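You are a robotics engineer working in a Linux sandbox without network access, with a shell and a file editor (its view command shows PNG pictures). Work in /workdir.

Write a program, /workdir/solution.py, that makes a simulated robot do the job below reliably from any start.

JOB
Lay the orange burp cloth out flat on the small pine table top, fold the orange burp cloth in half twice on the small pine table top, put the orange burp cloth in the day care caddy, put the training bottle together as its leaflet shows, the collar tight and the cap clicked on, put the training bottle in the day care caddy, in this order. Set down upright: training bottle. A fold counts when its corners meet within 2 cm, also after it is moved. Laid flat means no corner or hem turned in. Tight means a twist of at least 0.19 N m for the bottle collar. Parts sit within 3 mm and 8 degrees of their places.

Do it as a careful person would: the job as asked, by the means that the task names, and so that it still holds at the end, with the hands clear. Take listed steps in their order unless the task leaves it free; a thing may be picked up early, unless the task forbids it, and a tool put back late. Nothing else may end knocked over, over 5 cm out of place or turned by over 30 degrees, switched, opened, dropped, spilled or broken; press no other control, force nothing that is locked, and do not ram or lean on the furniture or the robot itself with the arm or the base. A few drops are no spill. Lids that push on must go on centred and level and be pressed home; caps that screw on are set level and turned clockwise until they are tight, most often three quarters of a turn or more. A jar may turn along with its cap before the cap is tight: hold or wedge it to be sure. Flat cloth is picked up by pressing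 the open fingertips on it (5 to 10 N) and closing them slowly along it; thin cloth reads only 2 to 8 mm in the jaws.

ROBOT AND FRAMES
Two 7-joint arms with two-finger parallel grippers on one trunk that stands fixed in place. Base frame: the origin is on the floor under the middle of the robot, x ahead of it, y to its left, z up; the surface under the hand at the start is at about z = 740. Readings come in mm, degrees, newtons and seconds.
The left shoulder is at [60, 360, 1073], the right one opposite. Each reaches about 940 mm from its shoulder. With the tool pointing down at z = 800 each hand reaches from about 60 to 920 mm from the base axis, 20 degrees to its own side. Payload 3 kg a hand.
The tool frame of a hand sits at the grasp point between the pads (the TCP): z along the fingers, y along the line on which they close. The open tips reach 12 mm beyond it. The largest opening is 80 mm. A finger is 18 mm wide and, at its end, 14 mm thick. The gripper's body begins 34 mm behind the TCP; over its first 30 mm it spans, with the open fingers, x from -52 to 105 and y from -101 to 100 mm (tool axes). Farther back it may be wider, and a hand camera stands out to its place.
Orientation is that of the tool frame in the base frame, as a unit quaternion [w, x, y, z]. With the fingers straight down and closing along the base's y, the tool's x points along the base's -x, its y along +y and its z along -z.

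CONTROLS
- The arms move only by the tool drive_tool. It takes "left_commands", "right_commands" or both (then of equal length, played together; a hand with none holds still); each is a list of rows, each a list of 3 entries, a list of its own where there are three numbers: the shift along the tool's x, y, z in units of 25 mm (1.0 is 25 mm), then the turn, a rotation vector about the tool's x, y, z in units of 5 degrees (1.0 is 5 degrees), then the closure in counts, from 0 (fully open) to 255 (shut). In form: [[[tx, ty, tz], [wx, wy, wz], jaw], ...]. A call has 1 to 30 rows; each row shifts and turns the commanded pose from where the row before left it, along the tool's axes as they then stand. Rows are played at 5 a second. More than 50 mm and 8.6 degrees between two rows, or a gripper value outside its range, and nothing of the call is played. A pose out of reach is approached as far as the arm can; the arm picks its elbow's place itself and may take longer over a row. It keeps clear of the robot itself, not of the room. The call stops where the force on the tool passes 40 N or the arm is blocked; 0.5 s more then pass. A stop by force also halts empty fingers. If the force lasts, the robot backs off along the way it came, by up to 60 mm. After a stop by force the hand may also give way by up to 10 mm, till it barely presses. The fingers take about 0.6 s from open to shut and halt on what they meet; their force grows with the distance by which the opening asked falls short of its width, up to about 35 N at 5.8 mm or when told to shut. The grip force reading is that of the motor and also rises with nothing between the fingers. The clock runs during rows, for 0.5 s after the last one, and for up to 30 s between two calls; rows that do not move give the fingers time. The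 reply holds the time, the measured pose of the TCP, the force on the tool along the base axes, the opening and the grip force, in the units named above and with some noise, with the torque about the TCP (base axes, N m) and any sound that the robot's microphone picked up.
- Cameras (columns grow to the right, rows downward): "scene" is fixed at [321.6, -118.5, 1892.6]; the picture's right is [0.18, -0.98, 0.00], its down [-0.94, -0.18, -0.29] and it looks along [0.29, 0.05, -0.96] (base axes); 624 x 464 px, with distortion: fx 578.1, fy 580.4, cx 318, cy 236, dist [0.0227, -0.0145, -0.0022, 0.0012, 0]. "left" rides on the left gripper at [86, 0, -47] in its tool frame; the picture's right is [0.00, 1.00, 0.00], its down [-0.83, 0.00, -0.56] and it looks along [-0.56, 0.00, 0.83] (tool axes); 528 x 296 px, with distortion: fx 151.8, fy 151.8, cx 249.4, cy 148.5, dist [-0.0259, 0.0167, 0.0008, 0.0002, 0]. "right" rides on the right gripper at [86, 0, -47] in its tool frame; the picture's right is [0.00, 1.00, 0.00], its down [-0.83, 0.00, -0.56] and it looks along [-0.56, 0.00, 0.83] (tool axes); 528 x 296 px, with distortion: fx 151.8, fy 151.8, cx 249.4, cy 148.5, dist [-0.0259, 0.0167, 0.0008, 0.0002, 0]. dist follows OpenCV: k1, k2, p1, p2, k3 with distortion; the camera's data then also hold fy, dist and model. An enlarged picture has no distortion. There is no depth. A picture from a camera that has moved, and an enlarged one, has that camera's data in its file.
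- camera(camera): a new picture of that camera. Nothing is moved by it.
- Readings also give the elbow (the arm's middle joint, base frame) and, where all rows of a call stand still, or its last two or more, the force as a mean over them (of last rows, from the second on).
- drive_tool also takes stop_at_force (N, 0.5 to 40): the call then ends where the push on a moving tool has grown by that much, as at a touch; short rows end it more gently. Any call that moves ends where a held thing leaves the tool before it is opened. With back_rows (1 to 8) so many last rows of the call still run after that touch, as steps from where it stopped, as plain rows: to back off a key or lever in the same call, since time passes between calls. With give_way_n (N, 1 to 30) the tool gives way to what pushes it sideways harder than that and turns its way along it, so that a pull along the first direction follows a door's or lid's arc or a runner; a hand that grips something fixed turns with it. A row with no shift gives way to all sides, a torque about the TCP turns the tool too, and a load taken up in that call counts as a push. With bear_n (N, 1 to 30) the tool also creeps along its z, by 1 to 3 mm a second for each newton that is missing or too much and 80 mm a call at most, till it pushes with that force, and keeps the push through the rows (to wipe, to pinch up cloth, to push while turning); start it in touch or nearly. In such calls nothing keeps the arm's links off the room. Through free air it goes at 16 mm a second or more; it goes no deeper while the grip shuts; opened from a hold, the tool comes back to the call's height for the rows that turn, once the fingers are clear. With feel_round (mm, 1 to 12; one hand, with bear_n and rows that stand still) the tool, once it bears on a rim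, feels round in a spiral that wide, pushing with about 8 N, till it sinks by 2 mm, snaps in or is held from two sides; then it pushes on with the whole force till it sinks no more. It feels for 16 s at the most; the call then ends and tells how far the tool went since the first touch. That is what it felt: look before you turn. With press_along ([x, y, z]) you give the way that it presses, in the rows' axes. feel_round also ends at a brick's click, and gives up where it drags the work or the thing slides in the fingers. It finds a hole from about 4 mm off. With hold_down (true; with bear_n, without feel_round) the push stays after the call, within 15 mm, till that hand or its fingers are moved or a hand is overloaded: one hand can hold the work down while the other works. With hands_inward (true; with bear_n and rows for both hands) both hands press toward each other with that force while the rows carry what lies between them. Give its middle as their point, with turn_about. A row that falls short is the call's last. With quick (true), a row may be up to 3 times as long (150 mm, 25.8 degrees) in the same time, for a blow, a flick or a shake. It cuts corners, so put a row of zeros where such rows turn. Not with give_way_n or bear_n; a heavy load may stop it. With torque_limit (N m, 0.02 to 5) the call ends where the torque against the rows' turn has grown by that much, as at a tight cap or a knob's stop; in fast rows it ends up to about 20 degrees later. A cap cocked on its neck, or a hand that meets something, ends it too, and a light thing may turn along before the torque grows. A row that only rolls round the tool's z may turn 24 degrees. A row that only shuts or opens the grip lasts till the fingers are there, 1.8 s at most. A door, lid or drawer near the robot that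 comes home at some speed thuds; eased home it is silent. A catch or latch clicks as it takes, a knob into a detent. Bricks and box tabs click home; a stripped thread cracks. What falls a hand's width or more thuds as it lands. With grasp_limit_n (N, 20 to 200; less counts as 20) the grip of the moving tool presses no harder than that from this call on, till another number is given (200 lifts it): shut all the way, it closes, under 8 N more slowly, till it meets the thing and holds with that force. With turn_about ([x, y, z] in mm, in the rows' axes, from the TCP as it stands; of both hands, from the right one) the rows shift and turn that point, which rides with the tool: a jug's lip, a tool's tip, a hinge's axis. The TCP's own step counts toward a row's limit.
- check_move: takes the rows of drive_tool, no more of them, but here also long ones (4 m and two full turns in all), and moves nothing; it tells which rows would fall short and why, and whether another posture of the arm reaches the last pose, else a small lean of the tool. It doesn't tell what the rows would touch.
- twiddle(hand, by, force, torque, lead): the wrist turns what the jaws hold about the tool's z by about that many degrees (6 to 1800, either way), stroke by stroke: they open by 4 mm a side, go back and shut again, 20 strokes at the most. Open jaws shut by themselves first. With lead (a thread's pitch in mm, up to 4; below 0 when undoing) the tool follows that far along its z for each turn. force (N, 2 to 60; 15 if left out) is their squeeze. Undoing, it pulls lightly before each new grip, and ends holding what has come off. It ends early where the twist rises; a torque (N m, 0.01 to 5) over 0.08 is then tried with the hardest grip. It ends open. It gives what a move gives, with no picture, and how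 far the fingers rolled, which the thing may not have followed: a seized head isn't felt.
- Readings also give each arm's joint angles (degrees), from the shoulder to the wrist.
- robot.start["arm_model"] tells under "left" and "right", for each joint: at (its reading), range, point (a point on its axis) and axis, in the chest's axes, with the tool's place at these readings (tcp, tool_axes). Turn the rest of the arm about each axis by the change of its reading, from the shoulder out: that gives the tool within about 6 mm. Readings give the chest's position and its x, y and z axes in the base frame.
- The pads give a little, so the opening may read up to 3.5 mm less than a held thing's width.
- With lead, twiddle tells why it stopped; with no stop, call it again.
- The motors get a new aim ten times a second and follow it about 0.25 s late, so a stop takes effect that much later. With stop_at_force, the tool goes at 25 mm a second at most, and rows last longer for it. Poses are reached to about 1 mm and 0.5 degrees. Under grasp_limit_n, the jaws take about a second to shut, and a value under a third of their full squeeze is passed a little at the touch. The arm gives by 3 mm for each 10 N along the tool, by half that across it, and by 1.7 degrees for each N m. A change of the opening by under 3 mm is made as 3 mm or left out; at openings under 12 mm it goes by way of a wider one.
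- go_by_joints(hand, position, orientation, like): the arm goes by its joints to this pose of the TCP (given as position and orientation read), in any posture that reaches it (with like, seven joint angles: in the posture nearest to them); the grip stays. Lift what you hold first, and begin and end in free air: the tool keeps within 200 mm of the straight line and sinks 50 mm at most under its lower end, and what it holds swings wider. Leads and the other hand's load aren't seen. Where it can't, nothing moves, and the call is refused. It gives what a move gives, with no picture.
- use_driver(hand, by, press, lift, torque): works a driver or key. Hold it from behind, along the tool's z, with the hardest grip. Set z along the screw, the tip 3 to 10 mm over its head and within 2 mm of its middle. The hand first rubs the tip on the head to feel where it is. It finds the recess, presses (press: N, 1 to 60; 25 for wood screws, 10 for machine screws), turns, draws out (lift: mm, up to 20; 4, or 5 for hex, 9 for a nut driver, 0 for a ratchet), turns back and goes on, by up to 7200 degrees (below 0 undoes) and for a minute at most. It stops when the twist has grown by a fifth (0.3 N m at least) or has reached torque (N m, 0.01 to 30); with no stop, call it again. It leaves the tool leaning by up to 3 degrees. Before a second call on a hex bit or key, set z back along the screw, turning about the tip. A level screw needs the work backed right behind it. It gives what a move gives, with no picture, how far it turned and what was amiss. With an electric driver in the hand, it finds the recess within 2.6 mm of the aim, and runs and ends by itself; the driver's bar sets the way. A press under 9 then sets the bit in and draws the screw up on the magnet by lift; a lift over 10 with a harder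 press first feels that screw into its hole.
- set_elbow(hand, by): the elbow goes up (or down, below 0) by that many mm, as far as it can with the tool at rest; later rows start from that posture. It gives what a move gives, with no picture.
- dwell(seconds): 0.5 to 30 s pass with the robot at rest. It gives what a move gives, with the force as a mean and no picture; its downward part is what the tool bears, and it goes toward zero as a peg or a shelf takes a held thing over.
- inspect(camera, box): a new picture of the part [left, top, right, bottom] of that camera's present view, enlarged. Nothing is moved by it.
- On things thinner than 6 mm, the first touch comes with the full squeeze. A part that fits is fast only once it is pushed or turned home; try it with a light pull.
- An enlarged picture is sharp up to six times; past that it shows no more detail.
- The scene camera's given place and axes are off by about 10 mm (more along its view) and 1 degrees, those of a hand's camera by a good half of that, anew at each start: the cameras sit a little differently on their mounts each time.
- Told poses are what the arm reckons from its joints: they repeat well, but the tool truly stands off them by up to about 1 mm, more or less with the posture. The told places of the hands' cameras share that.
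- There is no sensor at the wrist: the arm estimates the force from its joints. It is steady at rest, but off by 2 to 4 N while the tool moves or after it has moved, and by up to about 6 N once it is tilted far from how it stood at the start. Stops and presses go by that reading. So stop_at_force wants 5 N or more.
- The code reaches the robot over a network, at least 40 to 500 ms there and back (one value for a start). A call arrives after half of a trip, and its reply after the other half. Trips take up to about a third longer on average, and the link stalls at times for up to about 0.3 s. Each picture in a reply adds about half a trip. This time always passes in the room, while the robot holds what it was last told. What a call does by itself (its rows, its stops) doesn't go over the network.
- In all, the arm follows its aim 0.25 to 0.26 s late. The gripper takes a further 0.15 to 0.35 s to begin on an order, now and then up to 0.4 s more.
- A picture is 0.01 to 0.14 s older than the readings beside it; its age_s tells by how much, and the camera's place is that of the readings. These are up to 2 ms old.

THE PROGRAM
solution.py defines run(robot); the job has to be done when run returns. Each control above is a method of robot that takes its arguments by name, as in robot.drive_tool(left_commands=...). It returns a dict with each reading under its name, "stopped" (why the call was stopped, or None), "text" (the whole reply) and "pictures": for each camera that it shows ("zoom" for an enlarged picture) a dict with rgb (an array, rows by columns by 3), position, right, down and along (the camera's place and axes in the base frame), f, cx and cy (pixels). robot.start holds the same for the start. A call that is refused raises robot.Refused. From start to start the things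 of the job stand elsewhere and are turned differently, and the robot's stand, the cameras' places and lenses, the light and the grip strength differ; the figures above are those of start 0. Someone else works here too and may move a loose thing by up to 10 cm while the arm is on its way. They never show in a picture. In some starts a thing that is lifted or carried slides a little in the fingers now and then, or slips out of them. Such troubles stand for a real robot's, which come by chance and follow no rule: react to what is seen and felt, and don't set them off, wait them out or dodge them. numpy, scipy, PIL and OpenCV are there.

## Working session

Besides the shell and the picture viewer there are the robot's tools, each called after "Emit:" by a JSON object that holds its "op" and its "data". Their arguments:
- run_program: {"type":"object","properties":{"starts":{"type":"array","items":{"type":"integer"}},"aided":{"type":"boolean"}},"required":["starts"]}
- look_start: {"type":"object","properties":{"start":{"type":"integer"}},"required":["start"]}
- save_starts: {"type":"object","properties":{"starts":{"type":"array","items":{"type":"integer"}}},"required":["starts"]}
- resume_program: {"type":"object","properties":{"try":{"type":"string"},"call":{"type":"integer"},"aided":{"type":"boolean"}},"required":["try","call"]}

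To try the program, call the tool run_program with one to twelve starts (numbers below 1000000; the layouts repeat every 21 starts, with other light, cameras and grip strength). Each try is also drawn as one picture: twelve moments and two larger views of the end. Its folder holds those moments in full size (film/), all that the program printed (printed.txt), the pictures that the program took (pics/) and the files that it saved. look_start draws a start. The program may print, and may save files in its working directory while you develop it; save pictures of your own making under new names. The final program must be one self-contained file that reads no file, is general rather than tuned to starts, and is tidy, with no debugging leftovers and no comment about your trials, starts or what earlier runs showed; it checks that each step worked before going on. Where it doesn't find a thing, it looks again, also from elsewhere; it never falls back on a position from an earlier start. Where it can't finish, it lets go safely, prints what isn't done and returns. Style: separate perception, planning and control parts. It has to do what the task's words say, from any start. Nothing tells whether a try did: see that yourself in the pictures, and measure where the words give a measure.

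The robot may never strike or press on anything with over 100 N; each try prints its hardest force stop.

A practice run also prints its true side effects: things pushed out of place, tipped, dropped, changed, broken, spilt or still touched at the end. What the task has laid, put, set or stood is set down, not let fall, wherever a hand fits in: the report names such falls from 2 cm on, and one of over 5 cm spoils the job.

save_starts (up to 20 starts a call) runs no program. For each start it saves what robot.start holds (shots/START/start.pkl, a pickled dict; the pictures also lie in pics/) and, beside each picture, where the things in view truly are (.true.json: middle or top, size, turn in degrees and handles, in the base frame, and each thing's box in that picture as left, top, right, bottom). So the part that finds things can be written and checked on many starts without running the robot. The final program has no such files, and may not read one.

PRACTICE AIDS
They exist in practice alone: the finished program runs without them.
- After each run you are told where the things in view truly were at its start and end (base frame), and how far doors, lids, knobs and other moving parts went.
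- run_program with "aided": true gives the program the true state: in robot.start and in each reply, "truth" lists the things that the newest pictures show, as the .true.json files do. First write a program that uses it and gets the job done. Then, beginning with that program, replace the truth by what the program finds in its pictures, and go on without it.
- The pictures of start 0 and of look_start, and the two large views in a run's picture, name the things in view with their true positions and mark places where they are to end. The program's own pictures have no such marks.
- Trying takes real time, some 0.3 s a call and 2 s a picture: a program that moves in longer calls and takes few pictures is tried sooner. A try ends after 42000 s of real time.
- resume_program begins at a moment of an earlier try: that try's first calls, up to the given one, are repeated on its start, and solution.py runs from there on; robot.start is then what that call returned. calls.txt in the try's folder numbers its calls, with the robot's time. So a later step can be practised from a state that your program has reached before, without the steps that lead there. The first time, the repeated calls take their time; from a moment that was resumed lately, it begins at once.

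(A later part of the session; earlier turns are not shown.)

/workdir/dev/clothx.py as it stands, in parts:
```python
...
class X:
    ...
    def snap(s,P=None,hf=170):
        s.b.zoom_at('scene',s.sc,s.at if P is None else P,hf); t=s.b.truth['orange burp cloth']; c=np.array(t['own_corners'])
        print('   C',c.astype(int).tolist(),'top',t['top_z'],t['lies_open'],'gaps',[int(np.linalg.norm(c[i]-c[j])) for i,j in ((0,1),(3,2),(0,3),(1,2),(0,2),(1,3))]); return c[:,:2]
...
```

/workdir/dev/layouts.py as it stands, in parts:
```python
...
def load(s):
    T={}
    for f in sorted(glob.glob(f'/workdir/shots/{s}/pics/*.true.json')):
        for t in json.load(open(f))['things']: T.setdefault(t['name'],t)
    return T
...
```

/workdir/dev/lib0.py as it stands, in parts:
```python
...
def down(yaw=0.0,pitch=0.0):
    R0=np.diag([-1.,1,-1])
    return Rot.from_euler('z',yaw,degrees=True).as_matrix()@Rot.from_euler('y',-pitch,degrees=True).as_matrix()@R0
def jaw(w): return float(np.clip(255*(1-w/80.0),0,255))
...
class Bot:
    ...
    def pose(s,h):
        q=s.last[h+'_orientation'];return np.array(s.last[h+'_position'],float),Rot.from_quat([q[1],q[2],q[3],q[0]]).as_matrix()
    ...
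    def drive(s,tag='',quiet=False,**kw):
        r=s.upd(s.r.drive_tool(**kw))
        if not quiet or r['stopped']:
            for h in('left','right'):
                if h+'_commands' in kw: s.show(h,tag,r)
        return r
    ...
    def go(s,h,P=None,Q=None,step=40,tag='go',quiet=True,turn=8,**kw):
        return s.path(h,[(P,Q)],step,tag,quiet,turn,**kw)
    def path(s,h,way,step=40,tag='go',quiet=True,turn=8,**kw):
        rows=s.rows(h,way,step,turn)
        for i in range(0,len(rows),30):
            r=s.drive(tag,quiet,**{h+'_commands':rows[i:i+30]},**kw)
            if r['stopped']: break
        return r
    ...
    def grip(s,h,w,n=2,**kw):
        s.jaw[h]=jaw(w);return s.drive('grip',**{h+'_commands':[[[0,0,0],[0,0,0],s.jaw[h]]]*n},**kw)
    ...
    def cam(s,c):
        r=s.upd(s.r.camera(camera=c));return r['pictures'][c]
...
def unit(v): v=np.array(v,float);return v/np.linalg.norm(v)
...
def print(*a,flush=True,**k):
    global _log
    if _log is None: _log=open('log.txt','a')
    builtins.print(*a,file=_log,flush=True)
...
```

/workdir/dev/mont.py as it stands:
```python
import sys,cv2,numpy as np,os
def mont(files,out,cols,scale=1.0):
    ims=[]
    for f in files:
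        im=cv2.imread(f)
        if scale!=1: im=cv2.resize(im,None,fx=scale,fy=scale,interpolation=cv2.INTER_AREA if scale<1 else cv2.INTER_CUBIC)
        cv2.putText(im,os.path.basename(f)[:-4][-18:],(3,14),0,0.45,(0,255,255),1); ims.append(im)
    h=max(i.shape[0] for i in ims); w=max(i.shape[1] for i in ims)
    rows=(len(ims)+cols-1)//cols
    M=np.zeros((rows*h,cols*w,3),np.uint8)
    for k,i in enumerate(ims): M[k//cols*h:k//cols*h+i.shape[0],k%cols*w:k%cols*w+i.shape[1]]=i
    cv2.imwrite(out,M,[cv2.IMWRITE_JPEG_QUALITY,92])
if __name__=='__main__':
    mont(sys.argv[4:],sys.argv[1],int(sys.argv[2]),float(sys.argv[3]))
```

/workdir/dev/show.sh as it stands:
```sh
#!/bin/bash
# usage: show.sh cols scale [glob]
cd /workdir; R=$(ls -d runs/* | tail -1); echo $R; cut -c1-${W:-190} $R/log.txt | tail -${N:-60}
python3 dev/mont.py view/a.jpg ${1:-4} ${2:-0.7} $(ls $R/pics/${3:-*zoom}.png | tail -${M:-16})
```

View /workdir/view/a.jpg

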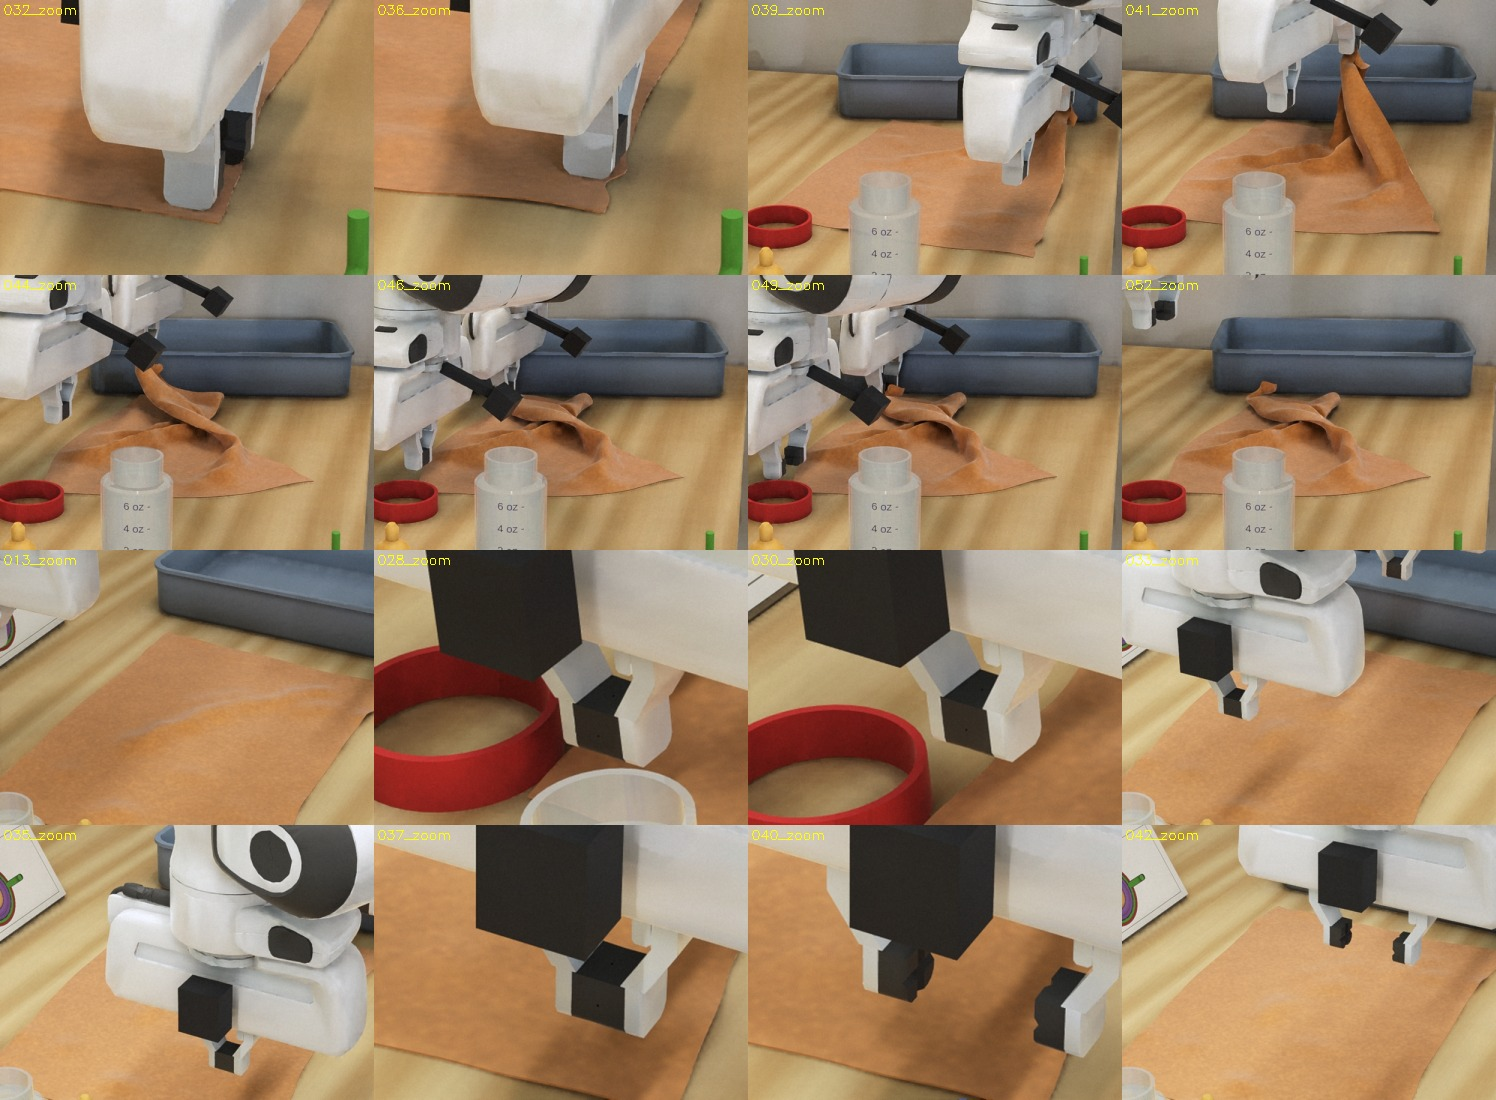

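```bash
cd /workdir; tail -8 runs/028_start15/calls.txt | cut -c1-120; sed -n 55,64p runs/028_start15/calls.txt | cut -c1-100; head -12 runs/028_start15/log.txt | cut -c1-200
cat > solution.py <<'E'
import sys; sys.path.insert(0,'/workdir/dev')
from clothx import *
def run(robot):
    x=X(robot); b=x.b; hs=['left','right']; b.jaw={h:255 for h in hs}
    p0={h:b.pose(h)[0]*[1,1,0]+[0,0,753] for h in hs}; u=np.array([1.,0])
    def at(s,z): return {h:(p0[h]+[*(s*u),z],None) for h in hs}
    b.many(at(-130,135),25); last=(-130,135)
    for p in [(-130,118),(-80,98),(30,30),(70,11)]:
        n=int(max(2,np.hypot(p[0]-last[0],p[1]-last[1])/12))
        W=[at(*(np.array(last)+(np.array(p)-last)*(i+1)/n)) for i in range(n)]
        b.multi({h:[w[h] for w in W] for h in hs}); last=p
    b.multi({h:[(None,None)]*1 for h in hs},[14])
    b.many({h:(b.pose(h)[0]+[*(30*u),8],None) for h in hs},6)
    b.many({h:(b.pose(h)[0]+[0,0,150],None) for h in hs},30)
    b.many({'left':([620,300,1200],down(90)),'right':([620,-100,900],down(0))})
    c=x.snap(); x.snap([*(c.mean(0)+[60,0]),745],100); b.cam('right')
E
```

```text
55 81.3 s drive_tool
56 83.2 s drive_tool
57 83.3 s inspect
58 85.0 s drive_tool
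59 85.1 s inspect
60 86.8 s drive_tool
61 86.9 s inspect
62 89.0 s drive_tool
55 81.3 s drive_tool
56 83.2 s drive_tool
57 83.3 s inspect
58 85.0 s drive_tool
59 85.1 s inspect
60 86.8 s drive_tool
61 86.9 s inspect
62 89.0 s drive_tool
   C [[470, -242, 741], [747, -252, 741], [740, 121, 741], [464, 119, 741]] top 749.0 0.97 gaps [277, 276, 361, 373, 452, 466]
[28.0/11] touch left [601.9, 102.6, 753.5] F=[-0.2, 0.7, 1.9] w=47.6 g=0.2 ['stopped in row 7 (left hand): the force on the tool changed by as much']
[31.0/19] touch right [610.1, -229.7, 753.9] F=[-0.4, 1.0, 0.7] w=48.2 g=0.1 ['stopped in row 6 (right hand): the force on the tool changed by as muc']
[32.8/25] multi left [602.6, 102.3, 753.1] F=[-2.5, 0.8, 10.9] w=47.9 g=0.0 
[32.8/25] multi right [611.2, -229.1, 753.6] F=[-0.8, -1.8, 10.1] w=47.9 g=0.4 
[37.0/41] multi left [603.0, 101.9, 753.2] F=[0.8, -1.0, 9.6] w=2.0 g=43.2 
[37.0/41] multi right [611.0, -228.8, 753.6] F=[-3.4, 0.3, 10.8] w=2.0 g=35.4 
   C [[591, -255, 753], [599, -255, 749], [616, 114, 753], [586, 115, 750]] top 887.0 0.14 gaps [8, 30, 370, 369, 369, 370]
plain
   C [[530, -259, 741], [541, -263, 741], [528, 111, 741], [520, 114, 741]] top 787.0 0.46 gaps [11, 8, 373, 374, 370, 377]
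   C [[563, -259, 741], [570, -263, 741], [561, 112, 741], [553, 114, 741]] top 768.0 0.49 gaps [8, 8, 373, 375, 371, 377]
   C [[604, -260, 741], [611, -264, 741], [601, 110, 741], [592, 113, 741]] top 768.0 0.48 gaps [8, 9, 373, 374, 370, 377]
```

Emit:
{"op": "resume_program", "data": {"try": "028_start15", "call": 62, "aided": true}}

```text
start 15: the program ran to its end; ended at 107 s after 13 calls; force stops 0; side effects: none; picture: runs/029_start15/film.png
truly, at the start (base frame, mm): orange burp cloth middle [606.0, -102.0, 751.0], its own corners [[505.0, -196.0, 741.0], [737.0, -275.0, 746.0], [709.0, -6.0, 741.0], [475.0, 71.0, 742.0]], 59% lying open; small pine table top top [760.0, -82.0, 740.0], turned 90.0 degrees; day caddy top [620.0, -395.0, 744.0], turned -90.0 degrees; training bottle middle [621.0, 231.0, 789.0], turned 8.0 degrees; name band middle [774.0, 111.0, 749.0], turned 20.0 degrees; handle ring middle [487.0, 285.0, 757.0], turned -90.0 degrees; air vent middle [473.0, 146.0, 751.0], turned 128.0 degrees; bottle nipple middle [608.0, 148.0, 758.0], turned 151.0 degrees; bottle collar middle [636.0, 323.0, 752.0], turned -114.0 degrees; travel cap middle [807.0, 231.0, 761.0], turned -62.0 degrees; day care caddy middle [620.0, -395.0, 770.0], turned -90.0 degrees; lemon bar middle [550.0, 483.0, 754.0], turned -89.0 degrees; chocolate chip blondie middle [660.0, 483.0, 754.0], turned -93.0 degrees; small baking sheet middle [605.0, 520.0, 746.0], turned -90.0 degrees; fudge brownie middle [550.0, 558.0, 754.0], turned -87.0 degrees; raspberry bar middle [660.0, 558.0, 754.0], turned -91.0 degrees
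truly, at the end (base frame, mm): orange burp cloth middle [622.0, -70.0, 742.0], its own corners [[565.0, -261.0, 742.0], [569.0, -264.0, 741.0], [559.0, 113.0, 741.0], [551.0, 112.0, 741.0]], 52% lying open; small pine table top top [760.0, -82.0, 740.0], turned 90.0 degrees; day caddy top [620.0, -395.0, 744.0], turned -90.0 degrees; training bottle middle [621.0, 231.0, 789.0], turned 8.0 degrees; name band middle [776.0, 112.0, 749.0], turned 19.0 degrees; handle ring middle [487.0, 285.0, 757.0], turned -90.0 degrees; air vent middle [473.0, 146.0, 751.0], turned 128.0 degrees; bottle nipple middle [608.0, 148.0, 758.0], turned 151.0 degrees; bottle collar middle [636.0, 323.0, 752.0], turned -114.0 degrees; travel cap middle [807.0, 231.0, 761.0], turned -62.0 degrees; day care caddy middle [620.0, -395.0, 770.0], turned -90.0 degrees; bottle leaflet middle [960.0, -11.0, 873.0], turned -90.0 degrees
```

```bash
cd /workdir; tail -4 runs/029_start15/calls.txt; dev/show.sh 2 1
```

```text
72 106.2 s drive_tool
73 106.4 s inspect
74 106.6 s inspect
75 106.8 s camera
runs/029_start15
   C [[565, -261, 742], [569, -264, 741], [559, 113, 741], [551, 112, 741]] top 758.0 0.52 gaps [5, 8, 373, 377, 374, 376]
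   C [[565, -261, 742], [569, -264, 741], [559, 113, 741], [551, 112, 741]] top 758.0 0.52 gaps [5, 8, 373, 377, 374, 376]
```

View /workdir/view/a.jpg

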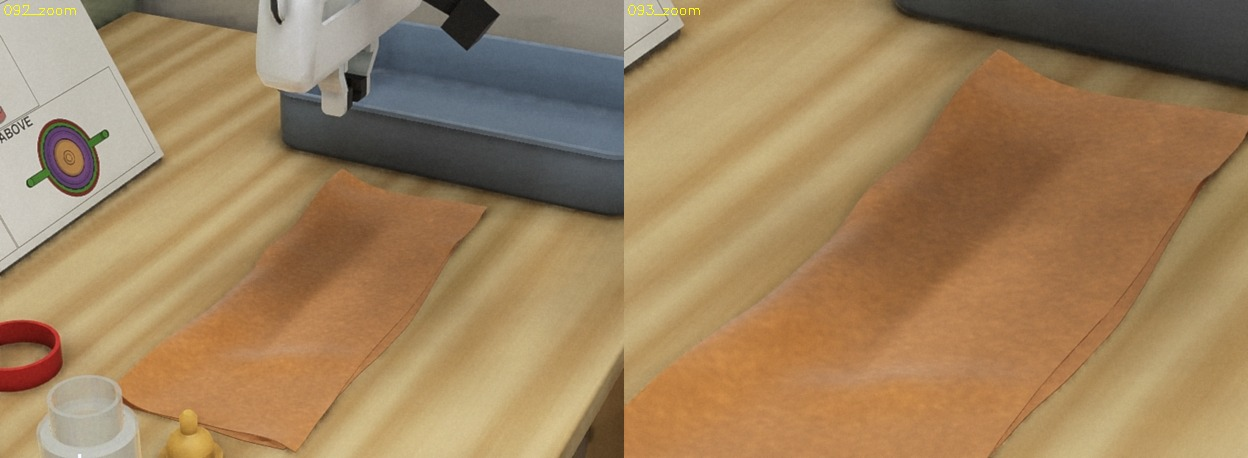

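```bash
cd /workdir; cat > dev/f2.py <<'E'
from clothx import *
import json
def pop():
    q=json.load(open('/workdir/dev/queue.json')); json.dump(q[1:],open('/workdir/dev/queue.json','w')); return q[0]
def res(*a):
    import os
    builtins.print(os.path.basename(os.getcwd())[:3],*a,file=open('/workdir/dev/results.txt','a'))
def gather(b,h,W,F,w1,dw=9,z0=764):
    b.go(h,[*b.pose(h)[0][:2],z0],None,10)
    b.drive('touch',quiet=True,**{h+'_commands':[[[0,0,1.5/25],[0,0,0],b.jaw[h]]]*20},stop_at_force=5)
    b.multi({h:[(None,None)]*3},bear_n=F,quiet=False)
    ws=list(np.linspace(W,w1,int(round((W-w1)/dw))+1)[1:])
    for k in range(3):
        r=b.multi({h:[(None,None)]*len(ws)},ws,quiet=False,bear_n=F)
        if not r['stopped']: break
        ws=[x for x in ws if x<b.last[h+'_width']-3]
        if not ws: break
def ease(b,h,F,up):
    z=b.pose(h)[0][2]
    for k in range(8):
        d=0.6*F+up if k==0 else z+up-b.pose(h)[0][2]
        if d<0.5: break
        b.drive('ease',quiet=True,**{h+'_commands':[[[0,0,-d/25],[0,0,0],b.jaw[h]]]})
def shut(b,h,w0,dw=12):
    ws=list(np.arange(w0-dw,5,-dw))+[0,0]
    for k in range(3):
        r=b.multi({h:[(None,None)]*len(ws)},ws,quiet=False)
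        if not r['stopped']: break
        ws=[0,0]
def rel(c,c0):
    return ' '.join('%d,%d'%tuple(d) for d in c-c0)
def spread(c): return int(max(np.linalg.norm(a-b) for a in c for b in c))
def run(robot):
    o=dict(dx=70,W=78,F=12,w1=36,up=10,bias=0,path=[(-150,185),(-150,165),(-100,140),(50,35),(100,15)],regrip=0); o.update(e:=pop())
    x=X(robot); b=x.b; h='right'; c=c0=x.snap(); b.jaw={'left':255,'right':255}
    v=unit(c[2]+c[3]-c[0]-c[1]); u=np.array([v[1],-v[0]]); yaw=np.degrees(np.arctan2(u[1],u[0]))
    P=c.mean(0)+o['dx']*u-o['bias']*v; b.jaw[h]=jaw(o['W'])
    for z in (850,785): b.go(h,[*P,z],down(yaw),25)
    gather(b,h,o['W'],o['F'],o['w1']); ease(b,h,o['F'],o['up'])
    res(e); c=x.snap([*P,760],80); res('  gather',rel(c,c0))
    w=o['w1']
    if o['regrip']:
        b.grip(h,o['regrip'],n=1,quiet=True); c=x.snap([*P,760],80); res('  opened',rel(c,c0)); w=o['regrip']
    shut(b,h,w); c=x.snap([*P,760],80); res('  shut',b.last[h+'_width'],rel(c,c0))
    p0=np.array([*P,753])
    b.go(h,p0+[0,0,195],None,12,quiet=False); c=x.snap(hf=150); C=np.array(b.truth['orange burp cloth']['own_corners']); res('  hang',b.last[h+'_width'],(C-C.mean(0)).round().astype(int).tolist(),C.mean(0).round())
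    last=(0,195)
    for p in o['path']:
        n=int(max(2,np.hypot(p[0]-last[0],p[1]-last[1])/12))
        b.multi({h:[(p0+[*((q:=np.array(last)+(np.array(p)-last)*(i+1)/n)[0]*v),q[1]],down(yaw)) for i in range(n)]}); last=p
    b.grip(h,20,n=1,quiet=True); b.rel(h,[*(40*v),12],6); b.rel(h,[0,0,150],30); c=x.snap([*(P+[0,30]),750],130)
    res('  final',spread(c),rel(c,c.mean(0)))
E
cat > solution.py <<'E'
import sys; sys.path.insert(0,'/workdir/dev')
from f2 import run
E
echo '[{"dx":70,"up":10},{"dx":25,"up":10},{"dx":112,"up":10}]' > dev/queue.json; : > dev/results.txt
```

```text
(no output)
```

Emit:
{"op": "resume_program", "data": {"try": "029_start15", "call": 72, "aided": true}}

```text
start 15: the program ran to its end; ended at 147 s after 23 calls; force stops 0; side effects: none; picture: runs/030_start15/film.png
truly, at the start (base frame, mm): orange burp cloth middle [606.0, -102.0, 751.0], its own corners [[505.0, -196.0, 741.0], [737.0, -275.0, 746.0], [709.0, -6.0, 741.0], [475.0, 71.0, 742.0]], 59% lying open; small pine table top top [760.0, -82.0, 740.0], turned 90.0 degrees; day caddy top [620.0, -395.0, 744.0], turned -90.0 degrees; training bottle middle [621.0, 231.0, 789.0], turned 8.0 degrees; name band middle [774.0, 111.0, 749.0], turned 20.0 degrees; handle ring middle [487.0, 285.0, 757.0], turned -90.0 degrees; air vent middle [473.0, 146.0, 751.0], turned 128.0 degrees; bottle nipple middle [608.0, 148.0, 758.0], turned 151.0 degrees; bottle collar middle [636.0, 323.0, 752.0], turned -114.0 degrees; travel cap middle [807.0, 231.0, 761.0], turned -62.0 degrees; day care caddy middle [620.0, -395.0, 770.0], turned -90.0 degrees; lemon bar middle [550.0, 483.0, 754.0], turned -89.0 degrees; chocolate chip blondie middle [660.0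, 483.0, 754.0], turned -93.0 degrees; small baking sheet middle [605.0, 520.0, 746.0], turned -90.0 degrees; fudge brownie middle [550.0, 558.0, 754.0], turned -87.0 degrees; raspberry bar middle [660.0, 558.0, 754.0], turned -91.0 degrees
truly, at the end (base frame, mm): orange burp cloth middle [623.0, -43.0, 746.0], its own corners [[552.0, -125.0, 742.0], [559.0, -129.0, 741.0], [576.0, -96.0, 740.0], [567.0, -84.0, 740.0]], 26% lying open; small pine table top top [760.0, -82.0, 740.0], turned 90.0 degrees; training bottle middle [621.0, 231.0, 789.0], turned 8.0 degrees; name band middle [776.0, 112.0, 749.0], turned 19.0 degrees; handle ring middle [487.0, 285.0, 757.0], turned -90.0 degrees; air vent middle [473.0, 146.0, 751.0], turned 128.0 degrees; bottle nipple middle [608.0, 148.0, 758.0], turned 151.0 degrees; bottle collar middle [636.0, 323.0, 752.0], turned -114.0 degrees; travel cap middle [807.0, 231.0, 761.0], turned -62.0 degrees; bottle leaflet middle [960.0, -11.0, 873.0], turned -90.0 degrees
```

Emit:
{"op": "resume_program", "data": {"try": "029_start15", "call": 72, "aided": true}}

```text
start 15: the program ran to its end; ended at 151 s after 23 calls; force stops 0; side effects: none; picture: runs/031_start15/film.png
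truly, at the start (base frame, mm): orange burp cloth middle [606.0, -102.0, 751.0], its own corners [[505.0, -196.0, 741.0], [737.0, -275.0, 746.0], [709.0, -6.0, 741.0], [475.0, 71.0, 742.0]], 59% lying open; small pine table top top [760.0, -82.0, 740.0], turned 90.0 degrees; day caddy top [620.0, -395.0, 744.0], turned -90.0 degrees; training bottle middle [621.0, 231.0, 789.0], turned 8.0 degrees; name band middle [774.0, 111.0, 749.0], turned 20.0 degrees; handle ring middle [487.0, 285.0, 757.0], turned -90.0 degrees; air vent middle [473.0, 146.0, 751.0], turned 128.0 degrees; bottle nipple middle [608.0, 148.0, 758.0], turned 151.0 degrees; bottle collar middle [636.0, 323.0, 752.0], turned -114.0 degrees; travel cap middle [807.0, 231.0, 761.0], turned -62.0 degrees; day care caddy middle [620.0, -395.0, 770.0], turned -90.0 degrees; lemon bar middle [550.0, 483.0, 754.0], turned -89.0 degrees; chocolate chip blondie middle [660.0, 483.0, 754.0], turned -93.0 degrees; small baking sheet middle [605.0, 520.0, 746.0], turned -90.0 degrees; fudge brownie middle [550.0, 558.0, 754.0], turned -87.0 degrees; raspberry bar middle [660.0, 558.0, 754.0], turned -91.0 degrees
truly, at the end (base frame, mm): orange burp cloth middle [602.0, -43.0, 745.0], its own corners [[506.0, -110.0, 741.0], [536.0, -138.0, 741.0], [537.0, -123.0, 741.0], [527.0, -107.0, 741.0]], 28% lying open; small pine table top top [760.0, -82.0, 740.0], turned 90.0 degrees; training bottle middle [621.0, 231.0, 789.0], turned 8.0 degrees; name band middle [776.0, 112.0, 749.0], turned 19.0 degrees; handle ring middle [487.0, 285.0, 757.0], turned -90.0 degrees; air vent middle [473.0, 146.0, 751.0], turned 128.0 degrees; bottle nipple middle [608.0, 148.0, 758.0], turned 151.0 degrees; bottle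 collar middle [636.0, 323.0, 752.0], turned -114.0 degrees; travel cap middle [807.0, 231.0, 761.0], turned -62.0 degrees; bottle leaflet middle [960.0, -11.0, 873.0], turned -90.0 degrees
```

Emit:
{"op": "resume_program", "data": {"try": "029_start15", "call": 72, "aided": true}}

```text
start 15: the program ran to its end; ended at 148 s after 23 calls; force stops 0; side effects: none; picture: runs/032_start15/film.png
truly, at the start (base frame, mm): orange burp cloth middle [606.0, -102.0, 751.0], its own corners [[505.0, -196.0, 741.0], [737.0, -275.0, 746.0], [709.0, -6.0, 741.0], [475.0, 71.0, 742.0]], 59% lying open; small pine table top top [760.0, -82.0, 740.0], turned 90.0 degrees; day caddy top [620.0, -395.0, 744.0], turned -90.0 degrees; training bottle middle [621.0, 231.0, 789.0], turned 8.0 degrees; name band middle [774.0, 111.0, 749.0], turned 20.0 degrees; handle ring middle [487.0, 285.0, 757.0], turned -90.0 degrees; air vent middle [473.0, 146.0, 751.0], turned 128.0 degrees; bottle nipple middle [608.0, 148.0, 758.0], turned 151.0 degrees; bottle collar middle [636.0, 323.0, 752.0], turned -114.0 degrees; travel cap middle [807.0, 231.0, 761.0], turned -62.0 degrees; day care caddy middle [620.0, -395.0, 770.0], turned -90.0 degrees; lemon bar middle [550.0, 483.0, 754.0], turned -89.0 degrees; chocolate chip blondie middle [660.0, 483.0, 754.0], turned -93.0 degrees; small baking sheet middle [605.0, 520.0, 746.0], turned -90.0 degrees; fudge brownie middle [550.0, 558.0, 754.0], turned -87.0 degrees; raspberry bar middle [660.0, 558.0, 754.0], turned -91.0 degrees
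truly, at the end (base frame, mm): orange burp cloth middle [654.0, -29.0, 750.0], its own corners [[615.0, -125.0, 746.0], [648.0, -137.0, 741.0], [656.0, -106.0, 741.0], [590.0, -104.0, 744.0]], 26% lying open; small pine table top top [760.0, -82.0, 740.0], turned 90.0 degrees; training bottle middle [621.0, 231.0, 789.0], turned 8.0 degrees; name band middle [776.0, 112.0, 749.0], turned 19.0 degrees; handle ring middle [487.0, 285.0, 757.0], turned -90.0 degrees; air vent middle [473.0, 146.0, 751.0], turned 128.0 degrees; bottle nipple middle [608.0, 148.0, 758.0], turned 151.0 degrees; bottle collar middle [636.0, 323.0, 752.0], turned -114.0 degrees; travel cap middle [807.0, 231.0, 761.0], turned -62.0 degrees; bottle leaflet middle [960.0, -11.0, 873.0], turned -90.0 degrees
```

```bash
cd /workdir; cat dev/results.txt; python3 dev/mont.py view/a.jpg 4 0.62 $(for r in $(ls -d runs/* | tail -3); do ls $r/pics/*zoom.png | tail -4; done)
```

```text
030 {'dx': 70, 'up': 10}
030   gather 2,19 2,20 1,-20 1,-19
030   shut 2.8 1,30 1,30 2,-17 3,-18
030   hang 2.8 [[-12, -8, 17], [-5, 1, 10], [12, 3, -17], [4, 5, -10]] [570. -72. 762.]
030   final 45 -11,-16 -4,-20 12,12 3,24
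031 {'dx': 25, 'up': 10}
031   gather -12,22 -13,22 -13,-24 -14,-25
031   shut 2.5 -27,36 -13,22 -13,-26 -29,-58
031   hang 2.5 [[-13, -43, 18], [6, 4, -16], [11, 17, -12], [-4, 21, 10]] [532. -82. 776.]
031   final 41 -20,9 9,-18 10,-3 0,12
032 {'dx': 112, 'up': 10}
032   gather 12,14 12,15 10,-16 10,-15
032   shut 7.0 8,32 9,28 11,-16 11,-15
032   hang 6.7 [[-9, -34, 4], [12, -30, -10], [23, 30, -10], [-26, 34, 16]] [624. -44. 752.]
032   final 66 -12,-7 20,-19 28,12 -37,14
```

View /workdir/view/a.jpg

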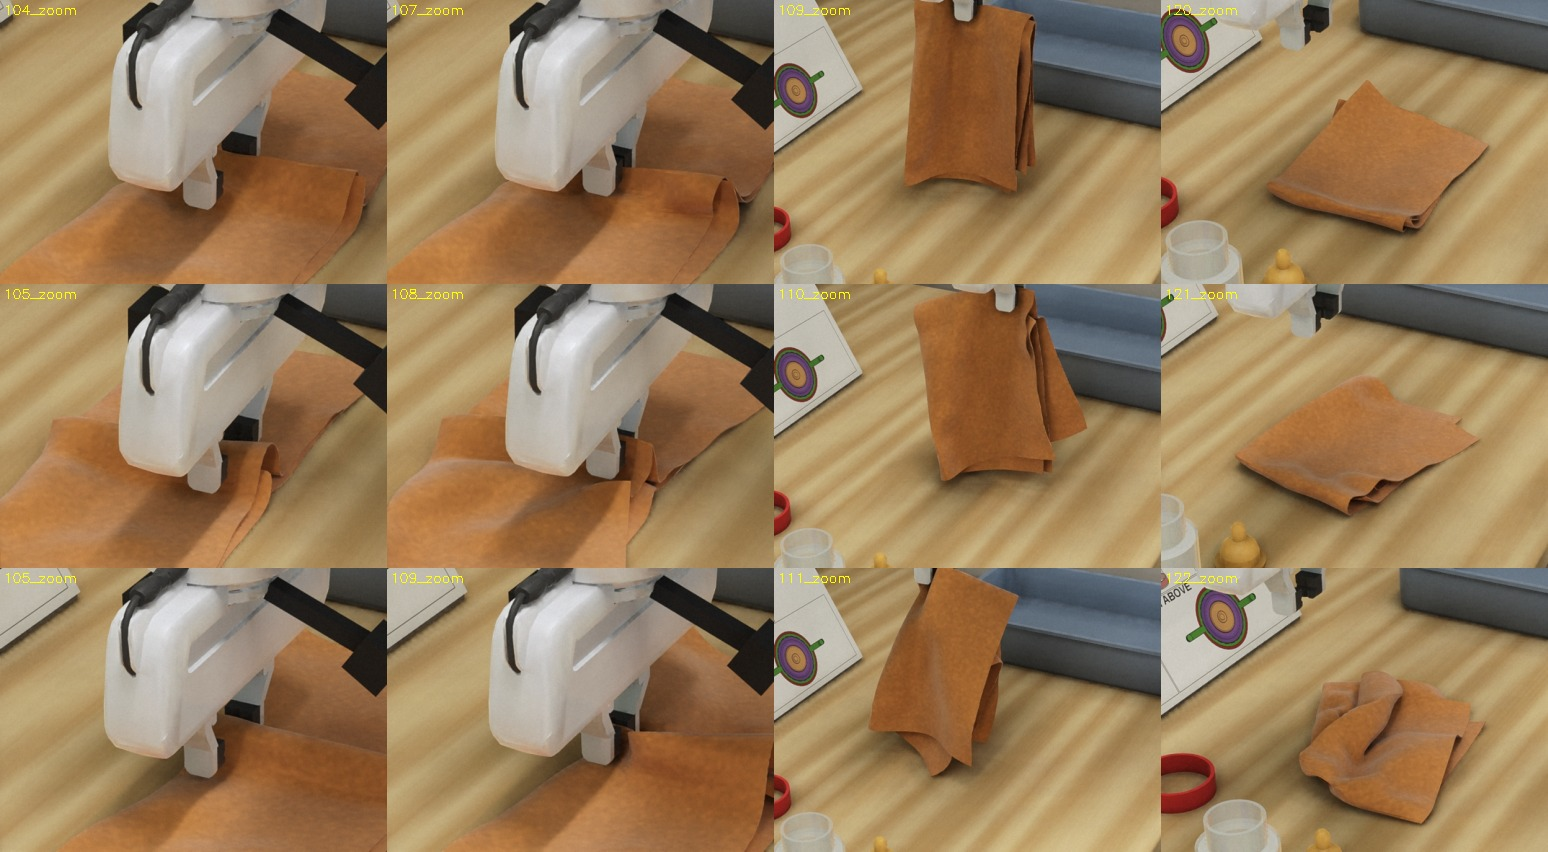

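```bash
cd /workdir; python3 - <<'E'
import cv2,numpy as np
ims=[]
for f,box in (('030_start15/pics/104_zoom.png',(330,200,624,464)),('030_start15/pics/107_zoom.png',(330,200,624,464)),('030_start15/pics/109_zoom.png',(180,0,474,340))):
    a=cv2.imread('runs/'+f); x0,y0,x1,y1=box; a=a[y0:y1,x0:x1]; s=700/a.shape[0]; ims.append(cv2.resize(a,None,fx=s,fy=s,interpolation=cv2.INTER_CUBIC)[:699])
cv2.imwrite('view/a.jpg',np.hstack(ims))
E
cat runs/030_start15/log.txt | cut -c1-160; cat runs/030_start15/calls.txt | tail -24 | tr '\n' ';'
```

```text
   C [[565, -261, 742], [569, -264, 741], [559, 113, 741], [551, 112, 741]] top 758.0 0.52 gaps [5, 8, 373, 377, 374, 376]
[113.0/10] touch right [631.8, -72.1, 754.0] F=[-0.7, -0.2, 0.9] w=78.1 g=0.0 ['stopped in row 8 (right hand): the force on the tool changed by as muc']
[114.3/14] multi right [632.4, -71.5, 753.9] F=[-3.7, -1.6, 14.0] w=78.1 g=0.0 
[118.0/25] multi right [633.1, -71.9, 753.7] F=[-1.4, -0.1, 11.5] w=34.7 g=1.5 
   C [[567, -242, 742], [571, -244, 741], [560, 93, 741], [552, 93, 741]] top 766.0 0.48 gaps [4, 8, 335, 337, 335, 337]
[126.8/51] multi right [631.5, -72.5, 764.6] F=[-0.9, 0.5, -1.4] w=2.8 g=18.4 
   C [[566, -231, 742], [570, -234, 741], [561, 96, 741], [554, 94, 741]] top 772.0 0.45 gaps [5, 7, 325, 330, 327, 328]
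[130.8/64] go right [630.8, -72.9, 949.1] F=[-1.0, 1.1, -2.3] w=2.8 g=17.6 
   C [[558, -80, 779], [565, -71, 772], [582, -69, 745], [574, -67, 752]] top 954.0 0.06 gaps [13, 10, 33, 31, 43, 22]
   C [[552, -125, 742], [559, -129, 741], [576, -96, 740], [567, -84, 740]] top 785.0 0.26 gaps [8, 15, 43, 37, 37, 45]
72 106.2 s drive_tool;73 106.4 s camera;74 106.6 s inspect;75 108.4 s drive_tool;76 109.6 s drive_tool;77 110.8 s drive_tool;78 113.0 s drive_tool;79 114.3 s drive_tool;80 118.0 s drive_tool;81 118.8 s drive_tool;82 118.9 s inspect;83 126.8 s drive_tool;84 127.0 s inspect;85 130.8 s drive_tool;86 131.0 s inspect;87 134.2 s drive_tool;88 135.2 s drive_tool;89 136.7 s drive_tool;90 140.3 s drive_tool;91 141.7 s drive_tool;92 142.9 s drive_tool;93 145.0 s drive_tool;94 146.6 s drive_tool;95 146.7 s inspect;
```

View /workdir/view/a.jpg

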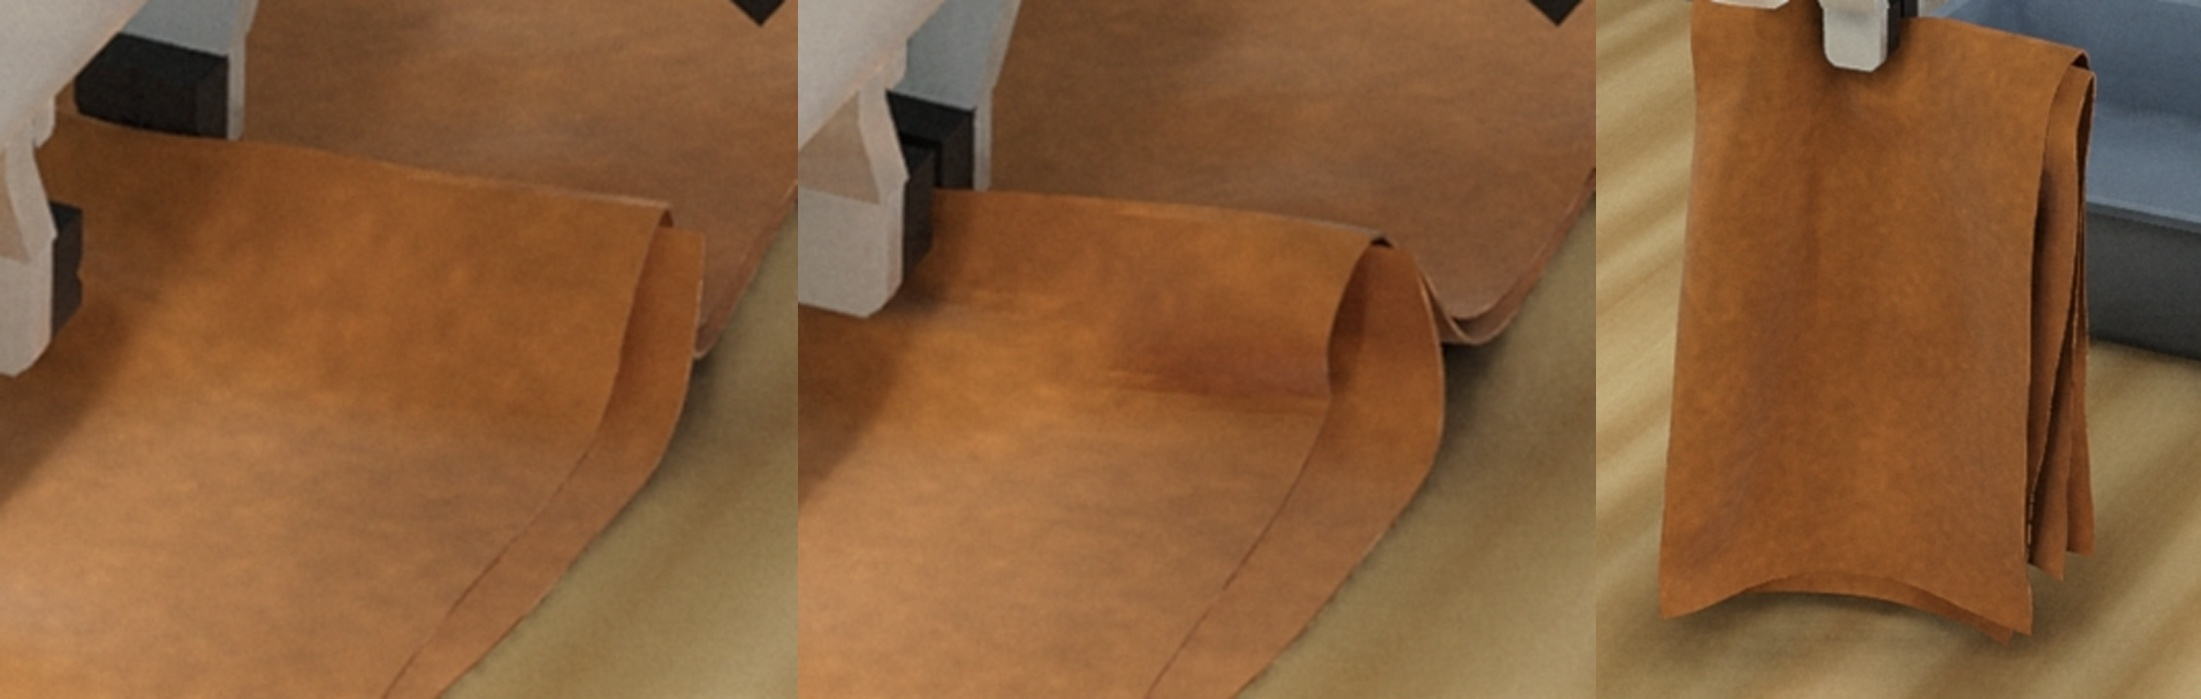

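```bash
cd /workdir; cat > solution.py <<'E'
import sys; sys.path.insert(0,'/workdir/dev')
from f2 import *
def run(robot):
    x=X(robot); b=x.b; h='right'; b.jaw={'left':255,'right':255}
    p0=b.pose(h)[0]*[1,1,0]+[0,0,753]; v=np.array([0,1.])
    def C(tag,**k):
        x.snap(**k); C=np.array(b.truth['orange burp cloth']['own_corners']); res(tag,spread(C),(C-b.pose(h)[0]*[1,1,0]).round().astype(int).tolist(),'top',b.truth['orange burp cloth']['top_z'])
    def path(pts,show=()):
        for k,p in enumerate(pts):
            a=b.pose(h)[0]; q=p0+[*(p[0]*v),p[1]]; b.go(h,q,None,12)
            if k in show: C('  '+str(p),P=(q+p0)/2-[0,40*np.sign(p[0]),0],hf=130)
    path([(0,225)],[0]); b.cam('right')
    path([(-150,225),(-150,195),(-110,170),(60,40),(100,18)],[3,4])
    path([(0,130),(0,225)],[1])
    path([(130,225),(130,195),(90,170),(-80,40),(-100,18)],[3,4])
    path([(0,130),(0,225)],[1])
    path([(-150,225),(-150,195),(-110,170),(60,40),(100,18)],[])
    b.grip(h,20,n=1,quiet=True); C('open',hf=130); b.rel(h,[*(40*v),12],6); b.rel(h,[0,0,150],30); C('final',hf=130)
E
: > dev/results.txt
```

```text
(no output)
```

Emit:
{"op": "resume_program", "data": {"try": "030_start15", "call": 84, "aided": true}}

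```text
start 15: the program ran to its end; ended at 183 s after 34 calls; force stops 0; side effects: none; picture: runs/033_start15/film.png
truly, at the start (base frame, mm): orange burp cloth middle [606.0, -102.0, 751.0], its own corners [[505.0, -196.0, 741.0], [737.0, -275.0, 746.0], [709.0, -6.0, 741.0], [475.0, 71.0, 742.0]], 59% lying open; small pine table top top [760.0, -82.0, 740.0], turned 90.0 degrees; day caddy top [620.0, -395.0, 744.0], turned -90.0 degrees; training bottle middle [621.0, 231.0, 789.0], turned 8.0 degrees; name band middle [774.0, 111.0, 749.0], turned 20.0 degrees; handle ring middle [487.0, 285.0, 757.0], turned -90.0 degrees; air vent middle [473.0, 146.0, 751.0], turned 128.0 degrees; bottle nipple middle [608.0, 148.0, 758.0], turned 151.0 degrees; bottle collar middle [636.0, 323.0, 752.0], turned -114.0 degrees; travel cap middle [807.0, 231.0, 761.0], turned -62.0 degrees; day care caddy middle [620.0, -395.0, 770.0], turned -90.0 degrees; lemon bar middle [550.0, 483.0, 754.0], turned -89.0 degrees; chocolate chip blondie middle [660.0, 483.0, 754.0], turned -93.0 degrees; small baking sheet middle [605.0, 520.0, 746.0], turned -90.0 degrees; fudge brownie middle [550.0, 558.0, 754.0], turned -87.0 degrees; raspberry bar middle [660.0, 558.0, 754.0], turned -91.0 degrees
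truly, at the end (base frame, mm): orange burp cloth middle [627.0, -45.0, 743.0], its own corners [[561.0, -127.0, 743.0], [558.0, -127.0, 741.0], [582.0, -153.0, 741.0], [570.0, -143.0, 741.0]], 27% lying open; small pine table top top [760.0, -82.0, 740.0], turned 90.0 degrees; training bottle middle [621.0, 231.0, 789.0], turned 8.0 degrees; name band middle [776.0, 112.0, 749.0], turned 19.0 degrees; handle ring middle [487.0, 285.0, 757.0], turned -90.0 degrees; air vent middle [473.0, 146.0, 751.0], turned 128.0 degrees; bottle nipple middle [608.0, 148.0, 758.0], turned 151.0 degrees; bottle collar middle [636.0, 323.0, 752.0], turned -114.0 degrees; travel cap middle [807.0, 231.0, 761.0], turned -62.0 degrees; bottle leaflet middle [960.0, -11.0, 873.0], turned -90.0 degrees
```

```bash
cd /workdir; cat dev/results.txt; N=1 dev/show.sh 5 0.55
```

```text
033   (0, 225) 40 [[-72, -7, 807], [-66, 0, 801], [-49, -1, 774], [-58, 1, 781]] top 983.0
033   (60, 40) 39 [[-78, -144, 742], [-72, -146, 741], [-49, -171, 741], [-64, -160, 741]] top 802.0
033   (100, 18) 39 [[-74, -153, 743], [-68, -156, 741], [-46, -180, 741], [-62, -170, 741]] top 778.0
033   (0, 225) 41 [[-72, -8, 807], [-65, 0, 802], [-49, 0, 774], [-58, 2, 781]] top 984.0
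033   (-80, 40) 52 [[-72, 127, 741], [-62, 142, 741], [-50, 175, 741], [-54, 175, 741]] top 800.0
033   (-100, 18) 51 [[-71, 138, 741], [-61, 153, 741], [-48, 184, 741], [-52, 182, 741]] top 777.0
033   (0, 225) 41 [[-71, -11, 806], [-71, -4, 802], [-50, 3, 773], [-58, 5, 781]] top 983.0
033 open 35 [[-71, -155, 743], [-74, -155, 741], [-50, -181, 741], [-62, -171, 741]] top 768.0
033 final 35 [[-71, -194, 743], [-74, -194, 741], [-50, -220, 741], [-62, -210, 741]] top 757.0
runs/033_start15
   C [[561, -127, 743], [558, -127, 741], [582, -153, 741], [570, -143, 741]] top 757.0 0.27 gaps [3, 15, 18, 35, 33, 20]
```

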